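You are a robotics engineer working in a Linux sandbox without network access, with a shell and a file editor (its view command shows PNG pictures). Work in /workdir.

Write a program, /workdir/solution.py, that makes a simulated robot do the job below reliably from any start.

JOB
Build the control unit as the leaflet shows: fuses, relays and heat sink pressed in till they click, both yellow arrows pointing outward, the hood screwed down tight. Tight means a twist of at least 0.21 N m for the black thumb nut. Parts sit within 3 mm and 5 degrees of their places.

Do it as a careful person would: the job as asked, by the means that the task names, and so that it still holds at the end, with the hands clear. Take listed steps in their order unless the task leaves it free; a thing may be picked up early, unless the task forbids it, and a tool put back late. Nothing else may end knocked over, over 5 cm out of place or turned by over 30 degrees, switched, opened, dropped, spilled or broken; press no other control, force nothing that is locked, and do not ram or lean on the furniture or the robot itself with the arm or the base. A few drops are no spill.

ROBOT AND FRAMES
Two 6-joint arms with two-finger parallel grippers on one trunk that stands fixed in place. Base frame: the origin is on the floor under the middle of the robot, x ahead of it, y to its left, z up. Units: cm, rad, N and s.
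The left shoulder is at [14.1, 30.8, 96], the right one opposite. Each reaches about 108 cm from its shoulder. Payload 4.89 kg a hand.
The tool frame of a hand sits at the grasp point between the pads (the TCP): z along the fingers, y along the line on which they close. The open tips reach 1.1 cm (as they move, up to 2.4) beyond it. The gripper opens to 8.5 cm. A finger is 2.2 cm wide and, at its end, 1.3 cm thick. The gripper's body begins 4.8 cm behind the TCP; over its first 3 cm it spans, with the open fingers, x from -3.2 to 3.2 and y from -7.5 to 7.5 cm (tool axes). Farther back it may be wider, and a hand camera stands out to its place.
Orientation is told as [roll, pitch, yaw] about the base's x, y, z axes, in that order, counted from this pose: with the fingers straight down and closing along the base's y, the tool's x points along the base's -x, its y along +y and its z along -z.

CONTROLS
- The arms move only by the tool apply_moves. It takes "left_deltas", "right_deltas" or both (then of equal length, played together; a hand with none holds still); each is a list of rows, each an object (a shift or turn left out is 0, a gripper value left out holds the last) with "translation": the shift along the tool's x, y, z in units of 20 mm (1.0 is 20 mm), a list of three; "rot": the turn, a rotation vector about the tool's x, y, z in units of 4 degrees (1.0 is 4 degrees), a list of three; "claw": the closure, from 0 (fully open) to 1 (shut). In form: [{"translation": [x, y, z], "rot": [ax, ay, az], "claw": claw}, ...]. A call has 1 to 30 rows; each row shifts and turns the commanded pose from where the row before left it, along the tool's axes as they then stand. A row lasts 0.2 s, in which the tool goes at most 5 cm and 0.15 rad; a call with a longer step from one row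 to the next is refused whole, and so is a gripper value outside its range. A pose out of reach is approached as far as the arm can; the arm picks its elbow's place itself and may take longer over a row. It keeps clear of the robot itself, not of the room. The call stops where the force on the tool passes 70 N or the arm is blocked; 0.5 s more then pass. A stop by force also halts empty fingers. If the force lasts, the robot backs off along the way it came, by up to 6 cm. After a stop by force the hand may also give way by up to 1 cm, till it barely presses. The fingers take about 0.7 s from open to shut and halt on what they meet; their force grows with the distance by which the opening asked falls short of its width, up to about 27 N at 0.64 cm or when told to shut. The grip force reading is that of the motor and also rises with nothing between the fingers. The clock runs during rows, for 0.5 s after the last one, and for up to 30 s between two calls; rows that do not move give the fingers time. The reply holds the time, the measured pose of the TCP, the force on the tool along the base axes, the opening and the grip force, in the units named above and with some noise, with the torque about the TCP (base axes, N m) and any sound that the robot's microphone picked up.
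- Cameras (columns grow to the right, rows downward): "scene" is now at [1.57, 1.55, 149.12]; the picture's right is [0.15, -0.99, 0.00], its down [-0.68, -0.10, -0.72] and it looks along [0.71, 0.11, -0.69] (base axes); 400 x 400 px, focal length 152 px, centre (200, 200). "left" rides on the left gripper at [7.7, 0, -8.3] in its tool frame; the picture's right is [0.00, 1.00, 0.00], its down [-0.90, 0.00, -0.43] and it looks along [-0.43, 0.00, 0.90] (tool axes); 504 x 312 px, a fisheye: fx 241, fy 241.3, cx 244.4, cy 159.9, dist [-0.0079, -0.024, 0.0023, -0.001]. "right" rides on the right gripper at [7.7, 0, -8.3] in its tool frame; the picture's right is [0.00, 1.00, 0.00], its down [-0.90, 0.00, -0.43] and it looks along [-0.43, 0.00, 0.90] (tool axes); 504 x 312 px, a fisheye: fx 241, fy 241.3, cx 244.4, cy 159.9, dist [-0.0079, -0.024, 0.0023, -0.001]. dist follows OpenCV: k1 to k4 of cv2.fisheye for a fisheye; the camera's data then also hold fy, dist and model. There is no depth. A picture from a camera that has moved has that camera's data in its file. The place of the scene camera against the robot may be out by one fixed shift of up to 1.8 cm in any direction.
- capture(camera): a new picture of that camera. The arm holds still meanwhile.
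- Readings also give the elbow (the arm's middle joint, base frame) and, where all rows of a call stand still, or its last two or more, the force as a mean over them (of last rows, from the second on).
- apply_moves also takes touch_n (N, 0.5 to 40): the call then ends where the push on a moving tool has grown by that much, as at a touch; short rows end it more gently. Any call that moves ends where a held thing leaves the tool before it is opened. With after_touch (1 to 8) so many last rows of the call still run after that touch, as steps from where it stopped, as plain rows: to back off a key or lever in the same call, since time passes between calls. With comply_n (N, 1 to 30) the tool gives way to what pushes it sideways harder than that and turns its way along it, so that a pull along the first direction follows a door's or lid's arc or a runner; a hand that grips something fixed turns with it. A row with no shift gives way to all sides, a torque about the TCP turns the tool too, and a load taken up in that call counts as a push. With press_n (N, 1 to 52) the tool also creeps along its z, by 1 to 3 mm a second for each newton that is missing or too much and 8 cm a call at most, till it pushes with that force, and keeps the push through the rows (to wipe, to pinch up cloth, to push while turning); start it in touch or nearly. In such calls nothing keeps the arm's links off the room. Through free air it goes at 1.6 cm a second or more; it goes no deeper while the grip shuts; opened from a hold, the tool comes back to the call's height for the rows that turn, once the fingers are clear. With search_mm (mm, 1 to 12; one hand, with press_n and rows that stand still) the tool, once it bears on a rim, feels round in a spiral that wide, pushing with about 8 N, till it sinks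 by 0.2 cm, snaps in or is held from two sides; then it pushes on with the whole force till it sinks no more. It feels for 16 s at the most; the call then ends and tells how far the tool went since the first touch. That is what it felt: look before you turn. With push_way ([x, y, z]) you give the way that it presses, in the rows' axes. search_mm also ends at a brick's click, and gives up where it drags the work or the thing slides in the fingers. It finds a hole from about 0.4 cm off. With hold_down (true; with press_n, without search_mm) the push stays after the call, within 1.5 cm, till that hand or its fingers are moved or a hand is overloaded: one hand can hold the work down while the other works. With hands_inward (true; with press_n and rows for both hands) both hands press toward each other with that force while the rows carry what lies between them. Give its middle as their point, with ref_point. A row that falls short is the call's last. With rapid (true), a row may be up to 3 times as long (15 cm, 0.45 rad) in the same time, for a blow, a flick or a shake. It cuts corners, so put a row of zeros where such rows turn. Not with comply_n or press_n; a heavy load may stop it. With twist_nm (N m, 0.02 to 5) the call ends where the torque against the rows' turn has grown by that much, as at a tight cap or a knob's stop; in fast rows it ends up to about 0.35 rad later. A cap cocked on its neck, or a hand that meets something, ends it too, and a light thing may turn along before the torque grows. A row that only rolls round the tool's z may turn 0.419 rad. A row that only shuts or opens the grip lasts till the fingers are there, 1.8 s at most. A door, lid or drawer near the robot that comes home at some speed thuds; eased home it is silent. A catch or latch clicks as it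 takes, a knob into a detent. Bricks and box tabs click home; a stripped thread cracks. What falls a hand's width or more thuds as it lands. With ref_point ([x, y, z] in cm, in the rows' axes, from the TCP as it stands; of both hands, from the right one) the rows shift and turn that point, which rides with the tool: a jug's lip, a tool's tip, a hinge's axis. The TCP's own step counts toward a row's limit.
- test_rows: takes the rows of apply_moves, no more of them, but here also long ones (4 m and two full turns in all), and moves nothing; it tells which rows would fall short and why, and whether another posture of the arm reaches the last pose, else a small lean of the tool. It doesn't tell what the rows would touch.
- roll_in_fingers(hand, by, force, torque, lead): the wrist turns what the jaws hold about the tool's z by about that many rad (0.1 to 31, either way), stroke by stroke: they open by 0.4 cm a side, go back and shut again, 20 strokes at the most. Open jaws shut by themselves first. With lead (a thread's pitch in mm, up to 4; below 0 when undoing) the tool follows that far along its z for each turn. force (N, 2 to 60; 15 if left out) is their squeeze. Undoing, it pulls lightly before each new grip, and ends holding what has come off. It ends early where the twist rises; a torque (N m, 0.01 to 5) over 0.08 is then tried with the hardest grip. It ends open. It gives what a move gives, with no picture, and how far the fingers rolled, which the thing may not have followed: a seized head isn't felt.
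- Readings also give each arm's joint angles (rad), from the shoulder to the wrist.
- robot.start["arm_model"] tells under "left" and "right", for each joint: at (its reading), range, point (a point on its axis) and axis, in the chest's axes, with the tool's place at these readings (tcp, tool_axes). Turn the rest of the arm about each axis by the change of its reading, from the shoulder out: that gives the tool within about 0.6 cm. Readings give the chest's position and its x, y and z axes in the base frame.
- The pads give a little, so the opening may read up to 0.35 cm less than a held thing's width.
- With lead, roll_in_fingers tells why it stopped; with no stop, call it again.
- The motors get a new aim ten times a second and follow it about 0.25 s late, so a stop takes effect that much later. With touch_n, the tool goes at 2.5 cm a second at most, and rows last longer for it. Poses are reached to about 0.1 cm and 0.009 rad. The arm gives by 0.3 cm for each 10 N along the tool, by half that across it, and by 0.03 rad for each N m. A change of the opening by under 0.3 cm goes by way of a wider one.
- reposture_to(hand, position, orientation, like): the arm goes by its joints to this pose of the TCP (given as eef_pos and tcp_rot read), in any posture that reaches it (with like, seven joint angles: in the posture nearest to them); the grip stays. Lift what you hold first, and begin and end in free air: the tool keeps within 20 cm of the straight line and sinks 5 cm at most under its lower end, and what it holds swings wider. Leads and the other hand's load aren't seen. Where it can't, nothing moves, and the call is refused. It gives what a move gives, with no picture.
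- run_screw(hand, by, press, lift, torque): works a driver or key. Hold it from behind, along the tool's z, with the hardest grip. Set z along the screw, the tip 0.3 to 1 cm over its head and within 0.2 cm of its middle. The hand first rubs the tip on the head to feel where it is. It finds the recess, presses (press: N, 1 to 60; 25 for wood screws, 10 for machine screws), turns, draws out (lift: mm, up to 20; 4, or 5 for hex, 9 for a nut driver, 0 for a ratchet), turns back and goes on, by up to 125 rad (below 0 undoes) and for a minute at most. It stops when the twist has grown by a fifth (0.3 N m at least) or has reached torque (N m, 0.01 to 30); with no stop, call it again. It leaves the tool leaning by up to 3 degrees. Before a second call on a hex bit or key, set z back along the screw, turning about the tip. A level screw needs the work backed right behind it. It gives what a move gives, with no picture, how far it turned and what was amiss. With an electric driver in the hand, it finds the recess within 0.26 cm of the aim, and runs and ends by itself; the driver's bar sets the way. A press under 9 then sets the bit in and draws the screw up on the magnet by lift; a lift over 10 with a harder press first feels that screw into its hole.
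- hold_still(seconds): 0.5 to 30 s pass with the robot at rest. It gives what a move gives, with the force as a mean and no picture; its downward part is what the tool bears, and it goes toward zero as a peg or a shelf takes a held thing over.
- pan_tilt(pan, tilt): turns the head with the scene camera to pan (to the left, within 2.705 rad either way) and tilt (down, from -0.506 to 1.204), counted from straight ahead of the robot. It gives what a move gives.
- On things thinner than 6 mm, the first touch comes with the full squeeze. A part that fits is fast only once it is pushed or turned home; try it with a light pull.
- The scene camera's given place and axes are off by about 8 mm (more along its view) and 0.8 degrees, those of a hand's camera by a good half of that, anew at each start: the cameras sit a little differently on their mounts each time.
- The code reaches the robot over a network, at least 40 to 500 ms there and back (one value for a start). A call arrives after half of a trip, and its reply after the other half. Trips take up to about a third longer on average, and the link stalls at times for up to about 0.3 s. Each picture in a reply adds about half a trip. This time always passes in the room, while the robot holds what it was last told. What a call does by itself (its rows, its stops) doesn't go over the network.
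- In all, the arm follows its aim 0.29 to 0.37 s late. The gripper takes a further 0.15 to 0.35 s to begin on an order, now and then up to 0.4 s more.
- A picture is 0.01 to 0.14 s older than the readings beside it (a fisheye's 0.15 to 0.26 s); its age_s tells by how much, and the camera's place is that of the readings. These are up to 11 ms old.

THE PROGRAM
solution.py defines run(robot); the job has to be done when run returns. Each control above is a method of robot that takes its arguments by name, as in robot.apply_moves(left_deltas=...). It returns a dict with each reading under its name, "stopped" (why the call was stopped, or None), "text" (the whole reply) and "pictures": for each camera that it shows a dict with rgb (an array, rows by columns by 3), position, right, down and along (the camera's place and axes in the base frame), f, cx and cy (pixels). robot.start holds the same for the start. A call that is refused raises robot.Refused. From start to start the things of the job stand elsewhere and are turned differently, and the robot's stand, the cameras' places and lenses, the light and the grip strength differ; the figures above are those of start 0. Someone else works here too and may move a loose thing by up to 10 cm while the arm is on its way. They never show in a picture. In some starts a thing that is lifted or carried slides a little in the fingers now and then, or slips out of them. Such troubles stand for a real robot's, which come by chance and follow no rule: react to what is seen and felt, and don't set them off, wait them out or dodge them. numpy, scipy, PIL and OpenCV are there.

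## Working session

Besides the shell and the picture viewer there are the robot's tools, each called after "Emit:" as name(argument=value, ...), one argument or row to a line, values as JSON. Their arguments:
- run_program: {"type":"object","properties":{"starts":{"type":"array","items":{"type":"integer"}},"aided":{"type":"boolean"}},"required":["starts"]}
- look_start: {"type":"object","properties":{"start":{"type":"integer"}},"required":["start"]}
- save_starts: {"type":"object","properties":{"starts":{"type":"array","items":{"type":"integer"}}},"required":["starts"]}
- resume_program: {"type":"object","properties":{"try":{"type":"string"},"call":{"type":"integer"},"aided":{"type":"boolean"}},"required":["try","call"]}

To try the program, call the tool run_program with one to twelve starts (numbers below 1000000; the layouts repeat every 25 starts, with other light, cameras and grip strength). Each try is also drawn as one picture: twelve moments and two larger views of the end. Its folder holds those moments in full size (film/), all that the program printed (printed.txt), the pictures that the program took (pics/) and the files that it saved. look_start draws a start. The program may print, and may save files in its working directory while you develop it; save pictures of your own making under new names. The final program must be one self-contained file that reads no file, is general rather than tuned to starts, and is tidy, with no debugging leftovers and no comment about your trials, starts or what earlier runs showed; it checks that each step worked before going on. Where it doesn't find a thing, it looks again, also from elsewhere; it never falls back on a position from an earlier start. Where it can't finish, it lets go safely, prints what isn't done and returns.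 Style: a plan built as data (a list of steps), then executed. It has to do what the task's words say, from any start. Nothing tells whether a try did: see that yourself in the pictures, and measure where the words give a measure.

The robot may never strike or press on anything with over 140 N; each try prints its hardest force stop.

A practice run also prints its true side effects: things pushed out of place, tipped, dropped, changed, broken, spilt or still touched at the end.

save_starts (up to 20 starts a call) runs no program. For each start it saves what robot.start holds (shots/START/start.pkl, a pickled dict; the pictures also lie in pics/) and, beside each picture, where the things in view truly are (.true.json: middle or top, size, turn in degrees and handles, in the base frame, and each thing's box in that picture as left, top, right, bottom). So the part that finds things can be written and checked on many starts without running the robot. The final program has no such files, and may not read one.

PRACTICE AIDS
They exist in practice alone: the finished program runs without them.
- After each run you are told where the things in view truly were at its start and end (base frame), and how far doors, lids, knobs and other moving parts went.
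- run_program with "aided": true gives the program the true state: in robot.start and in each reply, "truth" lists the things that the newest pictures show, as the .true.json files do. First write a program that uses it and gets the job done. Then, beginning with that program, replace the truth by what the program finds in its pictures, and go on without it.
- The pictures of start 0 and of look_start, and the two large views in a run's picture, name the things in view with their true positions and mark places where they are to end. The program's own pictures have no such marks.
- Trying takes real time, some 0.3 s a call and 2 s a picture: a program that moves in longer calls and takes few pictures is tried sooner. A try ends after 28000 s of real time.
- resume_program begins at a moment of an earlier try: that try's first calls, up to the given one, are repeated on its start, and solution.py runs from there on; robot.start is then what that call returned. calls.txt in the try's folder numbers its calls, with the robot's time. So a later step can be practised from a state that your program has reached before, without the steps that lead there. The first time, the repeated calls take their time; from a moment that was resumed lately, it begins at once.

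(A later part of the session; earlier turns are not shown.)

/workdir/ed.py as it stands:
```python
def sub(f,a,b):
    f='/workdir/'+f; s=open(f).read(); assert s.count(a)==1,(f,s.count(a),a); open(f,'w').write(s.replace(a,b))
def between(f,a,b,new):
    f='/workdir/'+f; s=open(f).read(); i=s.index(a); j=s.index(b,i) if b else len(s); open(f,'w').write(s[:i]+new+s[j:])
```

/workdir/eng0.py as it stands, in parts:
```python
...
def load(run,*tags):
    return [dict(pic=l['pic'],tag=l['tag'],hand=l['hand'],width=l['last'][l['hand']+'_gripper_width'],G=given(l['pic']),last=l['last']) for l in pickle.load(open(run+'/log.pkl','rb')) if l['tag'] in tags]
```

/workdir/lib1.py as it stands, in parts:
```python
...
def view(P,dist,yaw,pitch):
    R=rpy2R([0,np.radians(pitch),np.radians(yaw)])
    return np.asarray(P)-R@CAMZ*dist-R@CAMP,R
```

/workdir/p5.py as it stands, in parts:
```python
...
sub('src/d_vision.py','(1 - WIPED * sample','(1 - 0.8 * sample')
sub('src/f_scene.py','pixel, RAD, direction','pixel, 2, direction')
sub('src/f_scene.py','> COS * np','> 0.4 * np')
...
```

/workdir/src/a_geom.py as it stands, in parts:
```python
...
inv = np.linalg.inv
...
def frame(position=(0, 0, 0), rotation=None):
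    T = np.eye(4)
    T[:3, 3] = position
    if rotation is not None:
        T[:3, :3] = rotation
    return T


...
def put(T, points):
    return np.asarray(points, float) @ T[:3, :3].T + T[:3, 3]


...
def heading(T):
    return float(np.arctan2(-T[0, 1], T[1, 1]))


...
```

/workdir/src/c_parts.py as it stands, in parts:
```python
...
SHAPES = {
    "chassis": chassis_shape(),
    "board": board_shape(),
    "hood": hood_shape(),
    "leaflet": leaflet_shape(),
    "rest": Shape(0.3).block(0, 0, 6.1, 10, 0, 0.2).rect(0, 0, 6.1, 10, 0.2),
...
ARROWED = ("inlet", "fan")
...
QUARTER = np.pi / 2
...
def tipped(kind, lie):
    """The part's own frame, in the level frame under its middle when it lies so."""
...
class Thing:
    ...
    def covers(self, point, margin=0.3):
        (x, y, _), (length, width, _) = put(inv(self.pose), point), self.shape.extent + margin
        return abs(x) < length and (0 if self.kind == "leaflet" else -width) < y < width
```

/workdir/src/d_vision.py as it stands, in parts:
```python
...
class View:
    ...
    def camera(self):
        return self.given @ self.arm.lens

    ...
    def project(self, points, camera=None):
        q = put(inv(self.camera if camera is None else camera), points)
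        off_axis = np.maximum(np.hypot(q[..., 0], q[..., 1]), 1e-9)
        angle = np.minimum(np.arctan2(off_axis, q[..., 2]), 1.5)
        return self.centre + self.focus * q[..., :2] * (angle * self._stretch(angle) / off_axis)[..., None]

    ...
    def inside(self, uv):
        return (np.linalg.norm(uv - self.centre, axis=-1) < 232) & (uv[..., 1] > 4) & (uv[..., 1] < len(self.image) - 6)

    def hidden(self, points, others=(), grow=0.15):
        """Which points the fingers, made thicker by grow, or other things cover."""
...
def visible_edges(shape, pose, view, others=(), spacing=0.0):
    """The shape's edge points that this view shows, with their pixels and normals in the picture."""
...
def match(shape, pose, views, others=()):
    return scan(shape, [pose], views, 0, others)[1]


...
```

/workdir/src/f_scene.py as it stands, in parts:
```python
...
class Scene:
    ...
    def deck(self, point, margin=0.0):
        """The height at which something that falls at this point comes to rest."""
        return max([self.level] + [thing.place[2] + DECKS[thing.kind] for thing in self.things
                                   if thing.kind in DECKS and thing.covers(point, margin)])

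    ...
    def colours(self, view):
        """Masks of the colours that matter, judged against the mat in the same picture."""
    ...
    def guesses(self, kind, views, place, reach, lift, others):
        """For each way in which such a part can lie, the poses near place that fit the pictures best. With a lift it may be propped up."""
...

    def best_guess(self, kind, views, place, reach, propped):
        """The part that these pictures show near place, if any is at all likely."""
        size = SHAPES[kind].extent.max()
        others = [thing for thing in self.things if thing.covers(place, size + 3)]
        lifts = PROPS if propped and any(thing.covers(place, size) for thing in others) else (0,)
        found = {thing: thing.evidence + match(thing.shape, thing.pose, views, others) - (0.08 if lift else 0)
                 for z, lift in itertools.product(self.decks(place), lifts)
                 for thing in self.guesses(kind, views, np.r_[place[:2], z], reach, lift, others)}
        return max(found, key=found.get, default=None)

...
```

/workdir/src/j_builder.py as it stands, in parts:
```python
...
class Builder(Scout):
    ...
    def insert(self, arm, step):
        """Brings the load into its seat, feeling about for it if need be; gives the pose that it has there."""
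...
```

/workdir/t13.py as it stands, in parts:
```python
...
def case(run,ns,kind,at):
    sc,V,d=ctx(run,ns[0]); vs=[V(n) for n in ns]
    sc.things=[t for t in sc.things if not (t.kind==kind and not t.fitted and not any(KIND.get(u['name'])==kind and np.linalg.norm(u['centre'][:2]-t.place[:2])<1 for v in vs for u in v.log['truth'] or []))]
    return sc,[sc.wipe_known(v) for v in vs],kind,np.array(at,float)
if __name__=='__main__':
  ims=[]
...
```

View /tmp/a.png

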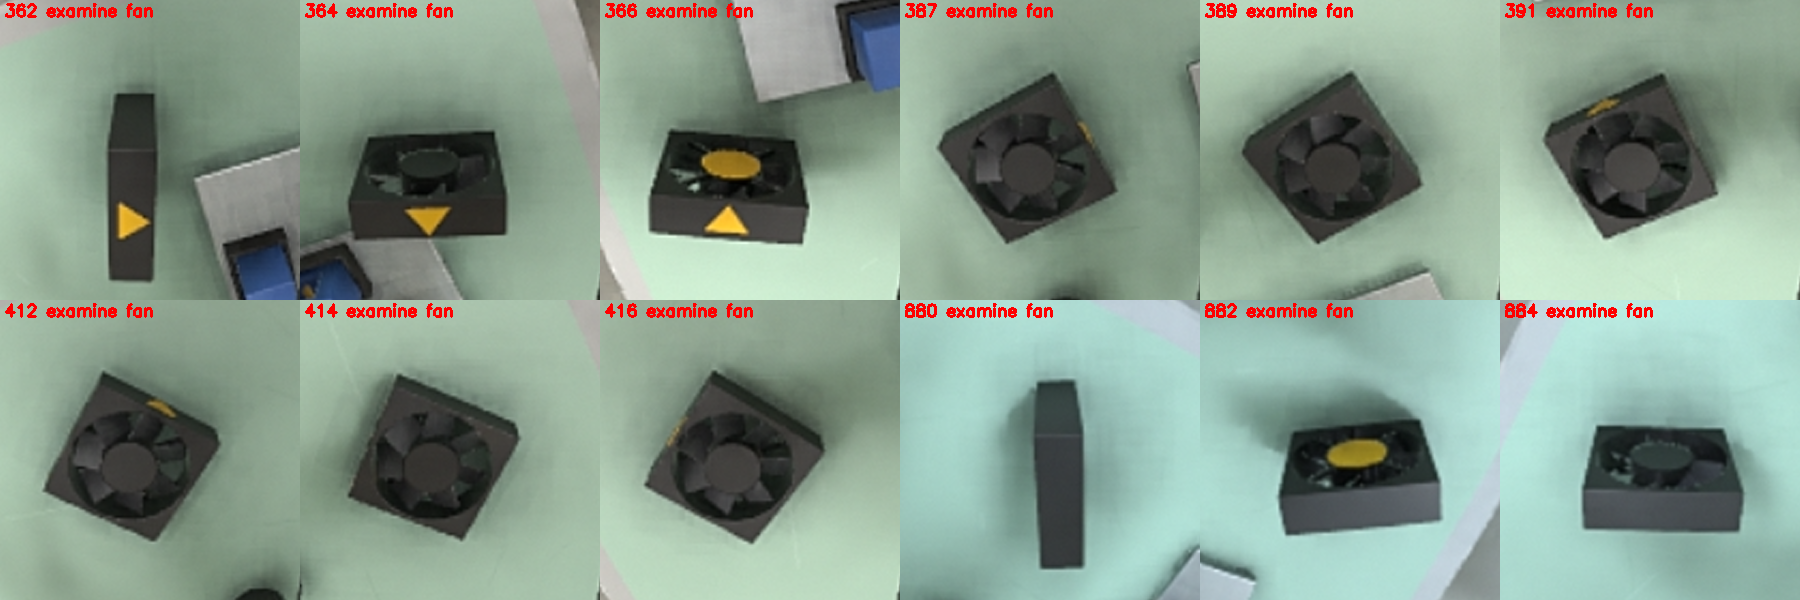

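```bash
cd /workdir && python - <<'EOF'
import sys; sys.path.insert(0,'/workdir')
from ed import *
sub('src/f_scene.py','''    def best_guess(self, kind''','''    def arrow_shown(self, thing, view, others):
        """1 where the picture shows yellow at the place of the thing's arrow, -1 where it doesn't, 0 where that is out of sight."""
        top = thing.pose @ tipped(thing.kind, thing.lie) @ frame((0, 0, SHAPES[thing.kind].extent[2]))
        uv, way = view.project(top[:3, 3]), put(inv(top), view.camera[:3, 3])
        if thing.kind not in ARROWED or way[2] < 0.15 * np.linalg.norm(way) or not view.inside(uv) or view.hidden(top[None, :3, 3], others)[0]:
            return 0
        column, row = np.round(uv).astype(int)
        return 1 if self.colours(view)["warm"][row - 1:row + 2, column - 1:column + 2].any() else -1

    def best_guess(self, kind''')
EOF
cat > t24.py <<'EOF'
import re
from t13 import *
def cases(run):
    d=load(run); out=[]
    for l in open('runs/%s/dev.txt'%run):
        m_=re.match(r'\[(\d+) \S+ examine (\w+)\] identify .*array\(\[(.*?)\]\).*TRUE (\[.*?\]) yaw (\S+) tilt (\S+)',l)
        if m_:
            n=int(m_[1]); ns=[x['n'] for x in d['log'] if x['n']<=n and x['tag'].startswith('examine')][-3:]
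            out.append((run,ns,m_[2],eval(m_[3]),eval(m_[4]),float(m_[5]),float(m_[6])))
    return out
if __name__=='__main__':
  for run in sys.argv[1:]:
    for run,ns,kind,at,true,yaw,tilt in cases(run):
        if kind not in ('fan','inlet','sink','relay','nut') or np.linalg.norm(np.subtract(at,true)[:2])>1.5: continue
        sc,vs,kind,at=case(run,ns,kind,at)
        others=[t for t in sc.things if t.covers(at,5)]; res=[]
        for t in sc.guesses(kind,vs,np.r_[at[:2],sc.deck(at)],1.2,0,others):
            n=sum(len(visible_edges(t.shape,t.pose,v,others,2.5)[0]) for v in vs)
            res.append((t.evidence+match(t.shape,t.pose,vs,others),t,n,sum(sc.arrow_shown(t,v,others) for v in vs)))
        res.sort(key=lambda r:-r[0]-0.1*r[3])
        print(run[-3:],ns[-1],kind,'tilt',tilt,'yaw',yaw,' | '.join('(%.0f,%.1f) %.2f n%d a%d y%.0f'%(t.lie.spin/QUARTER,t.lie.tip/QUARTER,s,n,a,np.degrees(heading(t.pose))) for s,t,n,a in res[:4]),flush=True)
EOF
(timeout 500 python t24.py 026_start162 > /tmp/o1.txt 2>&1 & timeout 500 python t24.py 025_start153 026_start155 026_start165 024_start105 024_start106 023_start109 022_start107 025_start145 025_start146 025_start150 024_start137 024_start138 024_start141 > /tmp/o2.txt 2>&1; wait); cat /tmp/o1.txt /tmp/o2.txt
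```

```text
162 237 sink tilt 0.0 yaw 151.0 (0,0.0) 0.92 n701 a0 y-28 | (1,1.0) 0.55 n340 a0 y63 | (0,2.0) 0.53 n270 a0 y63 | (1,1.0) 0.49 n397 a0 y-118
162 366 fan tilt 0.0 yaw -109.0 (0,0.0) 1.47 n472 a3 y71 | (0,0.0) 1.47 n470 a3 y71 | (0,2.0) 1.47 n401 a0 y71 | (0,2.0) 1.47 n401 a0 y-109
162 391 fan tilt 90.0 yaw -160.0 (0,1.0) 1.27 n542 a1 y98 | (0,1.0) 1.28 n532 a0 y8 | (0,1.0) 1.27 n534 a-1 y-82 | (0,1.0) 1.26 n546 a-2 y-172
162 416 fan tilt 90.0 yaw -154.0 (0,1.0) 1.37 n510 a1 y127 | (0,1.0) 1.38 n500 a0 y-53 | (0,1.0) 1.37 n514 a-1 y-143 | (0,1.0) 1.36 n515 a-1 y37
162 442 fan tilt 180.0 yaw 127.0 (0,2.0) 1.51 n433 a0 y-54 | (0,2.0) 1.51 n433 a0 y126 | (1,1.0) 1.50 n435 a0 y36 | (1,1.0) 1.42 n451 a-1 y-144
162 468 fan tilt 90.0 yaw -59.0 (0,1.0) 1.26 n536 a1 y98 | (0,1.0) 1.26 n517 a0 y8 | (0,1.0) 1.25 n529 a-1 y-82 | (0,1.0) 1.24 n531 a-2 y-172
162 493 fan tilt 90.0 yaw -148.0 (0,1.0) 1.38 n514 a1 y127 | (0,1.0) 1.38 n500 a0 y-53 | (0,1.0) 1.37 n508 a-1 y-143 | (0,1.0) 1.36 n507 a-1 y37
162 547 fan tilt 90.0 yaw 96.0 (0,1.0) 1.35 n492 a1 y-83 | (0,1.0) 1.38 n475 a0 y7 | (0,1.0) 1.37 n487 a-1 y-173 | (0,1.0) 1.36 n491 a-1 y97
162 573 fan tilt 90.0 yaw -52.0 (0,1.0) 1.41 n509 a0 y-54 | (0,1.0) 1.40 n520 a-1 y-144 | (0,1.0) 1.39 n518 a-1 y36 | (0,1.0) 1.39 n517 a-1 y126
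162 599 fan tilt 0.0 yaw -54.0 (0,0.0) 1.49 n497 a3 y125 | (0,0.0) 1.49 n498 a3 y125 | (0,2.0) 1.49 n428 a0 y-55 | (0,2.0) 1.49 n428 a0 y125
162 625 fan tilt 90.0 yaw -84.0 (0,1.0) 1.28 n534 a1 y-83 | (0,1.0) 1.30 n525 a0 y7 | (0,1.0) 1.29 n537 a-1 y97 | (0,1.0) 1.28 n544 a-2 y-173
162 650 fan tilt 90.0 yaw 124.0 (0,1.0) 1.34 n516 a0 y-60 | (0,1.0) 1.33 n531 a-1 y30 | (0,1.0) 1.33 n534 a-1 y-150 | (0,1.0) 1.32 n531 a-2 y120
162 676 fan tilt 0.0 yaw -60.0 (0,0.0) 1.51 n471 a3 y120 | (0,0.0) 1.51 n468 a3 y120 | (0,2.0) 1.53 n403 a0 y120 | (0,2.0) 1.53 n403 a0 y-60
162 702 fan tilt 90.0 yaw -150.0 (0,1.0) 1.34 n516 a0 y-60 | (0,1.0) 1.32 n522 a-1 y30 | (0,1.0) 1.32 n528 a-1 y-150 | (0,1.0) 1.32 n529 a-2 y120
162 728 fan tilt 0.0 yaw -60.0 (0,0.0) 1.53 n472 a3 y120 | (0,0.0) 1.53 n472 a3 y119 | (0,2.0) 1.54 n404 a0 y120 | (0,2.0) 1.54 n404 a0 y-60
162 754 fan tilt 90.0 yaw -26.0 (0,1.0) 1.34 n513 a1 y-90 | (0,1.0) 1.36 n503 a0 y-0 | (0,1.0) 1.34 n514 a-1 y180 | (0,1.0) 1.33 n518 a-1 y90
162 779 fan tilt 90.0 yaw -158.0 (0,1.0) 1.35 n520 a0 y-61 | (0,1.0) 1.33 n525 a-1 y29 | (0,1.0) 1.33 n529 a-1 y-151 | (0,1.0) 1.32 n536 a-2 y119
162 808 fan tilt 0.0 yaw -62.0 (0,0.0) 1.52 n478 a3 y118 | (0,0.0) 1.52 n480 a3 y118 | (0,2.0) 1.54 n407 a0 y118 | (0,2.0) 1.54 n407 a0 y-62
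162 834 fan tilt 90.0 yaw 8.0 (0,1.0) 1.35 n515 a1 y90 | (0,1.0) 1.37 n502 a0 y-0 | (0,1.0) 1.35 n516 a-1 y180 | (0,1.0) 1.35 n518 a-1 y-90
162 858 fan tilt 90.0 yaw -57.0 (0,1.0) 1.32 n546 a2 y119 | (0,1.0) 1.34 n529 a0 y-61 | (0,1.0) 1.33 n541 a-1 y-151 | (0,1.0) 1.32 n535 a-1 y29
162 884 fan tilt 180.0 yaw 118.0 (1,1.0) 1.54 n400 a0 y28 | (0,2.0) 1.54 n397 a0 y118 | (0,2.0) 1.54 n397 a0 y-62 | (1,1.0) 1.45 n417 a-1 y-152
162 910 fan tilt 90.0 yaw -138.0 (1,1.0) 1.36 n506 a1 y132 | (1,1.0) 1.40 n484 a0 y-48 | (0,2.0) 1.39 n477 a0 y42 | (0,2.0) 1.39 n477 a0 y-138
162 966 fan tilt 90.0 yaw 118.0 (0,1.0) 1.43 n486 a0 y46 | (0,1.0) 1.40 n496 a-1 y136 | (0,1.0) 1.40 n500 a-1 y-134 | (0,1.0) 1.39 n497 a-1 y-44
162 992 fan tilt 0.0 yaw 47.0 (0,0.0) 1.42 n507 a3 y-133 | (0,0.0) 1.42 n504 a3 y-133 | (1,1.0) 1.41 n441 a0 y-43 | (0,2.0) 1.41 n436 a0 y47
153 292 relay tilt 0.0 yaw -145.0 (0,0.0) 1.15 n338 a0 y35 | (0,2.0) 0.85 n549 a0 y35 | (1,1.0) 0.72 n376 a0 y120 | (1,1.0) 0.72 n389 a0 y-56
153 316 relay tilt 0.0 yaw -116.0 (0,0.0) 1.19 n331 a0 y64 | (0,2.0) 0.89 n533 a0 y64 | (1,1.0) 0.66 n394 a0 y-22 | (1,1.0) 0.64 n349 a0 y158
153 341 relay tilt 90.0 yaw 13.0 (0,1.0) 1.14 n321 a0 y-87 | (0,1.0) 1.02 n325 a0 y93 | (0,0.0) 0.86 n269 a0 y-87 | (0,2.0) 0.66 n467 a0 y-87
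153 365 relay tilt 180.0 yaw 92.0 (0,2.0) 1.10 n460 a0 y91 | (0,0.0) 0.95 n270 a0 y92 | (0,1.0) 0.60 n315 a0 y92 | (1,1.0) 0.60 n284 a0 y-178
153 390 relay tilt 90.0 yaw 79.0 (0,1.0) 1.10 n312 a0 y-90 | (0,1.0) 0.97 n320 a0 y91 | (0,0.0) 0.85 n267 a0 y-90 | (0,2.0) 0.69 n469 a0 y-90
155 280 relay tilt 0.0 yaw -143.0 (0,0.0) 1.14 n317 a0 y36 | (0,2.0) 0.86 n510 a0 y36 | (1,1.0) 0.82 n365 a0 y122 | (1,1.0) 0.79 n385 a0 y-53
165 252 relay tilt 0.0 yaw 145.0 (0,0.0) 1.17 n322 a0 y-35 | (0,2.0) 0.86 n520 a0 y-35 | (0,1.0) 0.71 n357 a0 y148 | (1,1.0) 0.70 n338 a0 y-130
106 244 nut tilt 0.0 yaw -76.0 (0,0.0) 0.42 n269 a0 y-0 | (0,0.5) 0.42 n290 a0 y121
106 295 nut tilt 180.0 yaw -24.0 (0,2.0) 1.09 n402 a0 y-0 | (0,0.5) 0.45 n293 a0 y-93 | (0,0.0) 0.45 n281 a0 y-0 | (0,0.5) 0.44 n287 a0 y72
106 319 nut tilt 90.0 yaw 13.0 (0,1.0) 1.09 n319 a0 y-77 | (0,0.0) 0.78 n279 a0 y-0 | (0,0.5) 0.73 n294 a0 y-50 | (0,0.5) 0.72 n278 a0 y132
106 344 nut tilt 0.0 yaw 16.0 (0,0.0) 1.29 n279 a0 y-0 | (0,0.5) 0.94 n288 a0 y162 | (0,0.5) 0.79 n284 a0 y-120 | (0,0.5) 0.78 n293 a0 y62
109 375 relay tilt 0.0 yaw -45.0 (0,0.0) 1.14 n314 a0 y-44 | (0,2.0) 0.86 n507 a0 y-45 | (1,1.0) 0.73 n388 a0 y43 | (1,1.0) 0.66 n327 a0 y-140
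109 425 relay tilt 0.0 yaw 144.0 (0,0.0) 1.21 n319 a0 y-35 | (0,2.0) 0.87 n522 a0 y-35 | (1,1.0) 0.72 n327 a0 y-130 | (1,1.0) 0.71 n368 a0 y49
109 450 relay tilt 0.0 yaw 171.0 (0,0.0) 1.13 n317 a0 y-8 | (1,1.0) 0.83 n359 a0 y83 | (0,2.0) 0.82 n512 a0 y-8 | (1,1.0) 0.78 n359 a0 y-97
109 475 relay tilt 90.0 yaw -25.0 (0,1.0) 1.15 n315 a0 y172 | (0,1.0) 1.05 n371 a0 y-8 | (0,0.0) 0.82 n315 a0 y-7 | (0,2.0) 0.66 n512 a0 y-8
109 501 relay tilt 0.0 yaw 171.0 (0,0.0) 1.16 n306 a0 y-8 | (0,2.0) 0.85 n504 a0 y-8 | (1,1.0) 0.84 n351 a0 y-94 | (1,1.0) 0.73 n377 a0 y81
145 352 fan tilt 0.0 yaw 164.0 (0,0.0) 1.43 n463 a3 y-17 | (0,0.0) 1.43 n463 a3 y-17 | (0,2.0) 1.42 n395 a0 y-17 | (0,2.0) 1.42 n395 a0 y163
146 416 nut tilt 0.0 yaw 167.0 (0,0.0) 1.39 n270 a0 y-0 | (0,0.5) 0.94 n278 a0 y168 | (0,0.5) 0.78 n283 a0 y-114 | (0,0.5) 0.77 n278 a0 y73
150 277 sink tilt 0.0 yaw 130.0 (0,0.0) 0.86 n706 a0 y-50 | (1,1.0) 0.45 n360 a0 y-140 | (1,1.0) 0.45 n264 a0 y36 | (0,1.0) 0.45 n359 a0 y-52
137 278 sink tilt 0.0 yaw 151.0 (0,0.0) 0.79 n684 a0 y-29 | (1,1.0) 0.47 n316 a0 y63 | (1,1.0) 0.44 n387 a0 y-116 | (0,2.0) 0.44 n271 a0 y61
141 266 relay tilt 0.0 yaw -12.0 (0,0.0) 1.23 n315 a0 y-11 | (0,2.0) 0.90 n515 a0 y-11 | (1,1.0) 0.81 n355 a0 y-98 | (1,1.0) 0.81 n375 a0 y78
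141 399 nut tilt 180.0 yaw -14.0 (0,2.0) 1.14 n405 a0 y-0 | (0,0.0) 0.52 n278 a0 y-0 | (0,0.5) 0.50 n283 a0 y-152 | (0,0.5) 0.44 n284 a0 y112
141 424 nut tilt 90.0 yaw 15.0 (0,1.0) 1.12 n309 a0 y105 | (0,0.0) 0.80 n278 a0 y-0 | (0,0.5) 0.74 n286 a0 y124 | (0,0.5) 0.71 n288 a0 y-142
141 449 nut tilt 0.0 yaw 32.0 (0,0.0) 1.36 n277 a0 y-0 | (0,0.5) 0.94 n289 a0 y176 | (0,0.5) 0.79 n292 a0 y-100 | (0,0.5) 0.77 n284 a0 y89
```

```bash
cd /workdir && python - <<'EOF'
import sys; sys.path.insert(0,'/workdir')
from ed import *
sub('src/f_scene.py','''thing.evidence + match(thing.shape, thing.pose, views, others) - (0.08 if lift else 0)
''','''thing.evidence + match(thing.shape, thing.pose, views, others) - (0.08 if lift else 0)
                 + 0.1 * sum(self.arrow_shown(thing, view, others) for view in views)
''')
open('exp.txt','w').write('''{**{n: dict(only=['inlet','fan'], drops=dict(inlet=1, fan=1)) for n in (155,157,159,160,162,163,166)},
 **{n: dict(only=['spacer','board','sink','relay'], stop=9, drops=dict(sink=1, relay=1)) for n in (156,158,161)},
 **{n: dict(only=['hood','nut'], drops=dict(hood=1, nut=0.5)) for n in (164,165)}}''')
EOF
python build.py wall=1700 exp=exp.txt
```

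```text
155 [-0.2, -0.1, 0.4, 0.3, 0.2, 0.8, 49, 36, 99, 56, -4, 104]
157 [-0.5, -0.4, 0.5, 0.3, 0.1, 0.7, 42, 46, 105, 56, -2, 104]
159 [0.5, 0.4, -0.2, 0.0, -0.2, 0.8, 56, 1, 101, 56, -40, 104]
160 [0.4, 0.3, -0.2, -0.0, -0.2, 0.8, 56, 5, 106, 56, -38, 108]
162 [-0.4, -0.2, 0.4, 0.3, 0.3, 0.8, 47, 44, 98, 56, -4, 107]
163 [-0.4, -0.2, 0.5, 0.4, 0.1, 0.6, 47, 44, 98, 56, 0, 102]
166 [0.5, 0.4, -0.6, 0.0, -0.4, 0.8, 56, -1, 104, 52, -57, 98]
156 [-0.4, -0.0, 0.4, 0.3, 0.1, 0.9, 53, 45, 101, 56, -4, 104]
158 [-0.4, 0.0, 0.4, 0.3, 0.3, 0.6, 57, 49, 108, 56, -4, 105]
161 [0.4, 0.3, -0.4, -0.1, -0.1, 0.9, 56, 5, 105, 54, -47, 107]
164 [0.5, 0.4, -0.5, -0.3, -0.3, 0.7, 56, -2, 100, 42, -45, 99]
165 [-0.3, 0.0, 0.4, 0.3, 0.2, 0.6, 56, 41, 105, 56, -5, 104]
2146 lines
```

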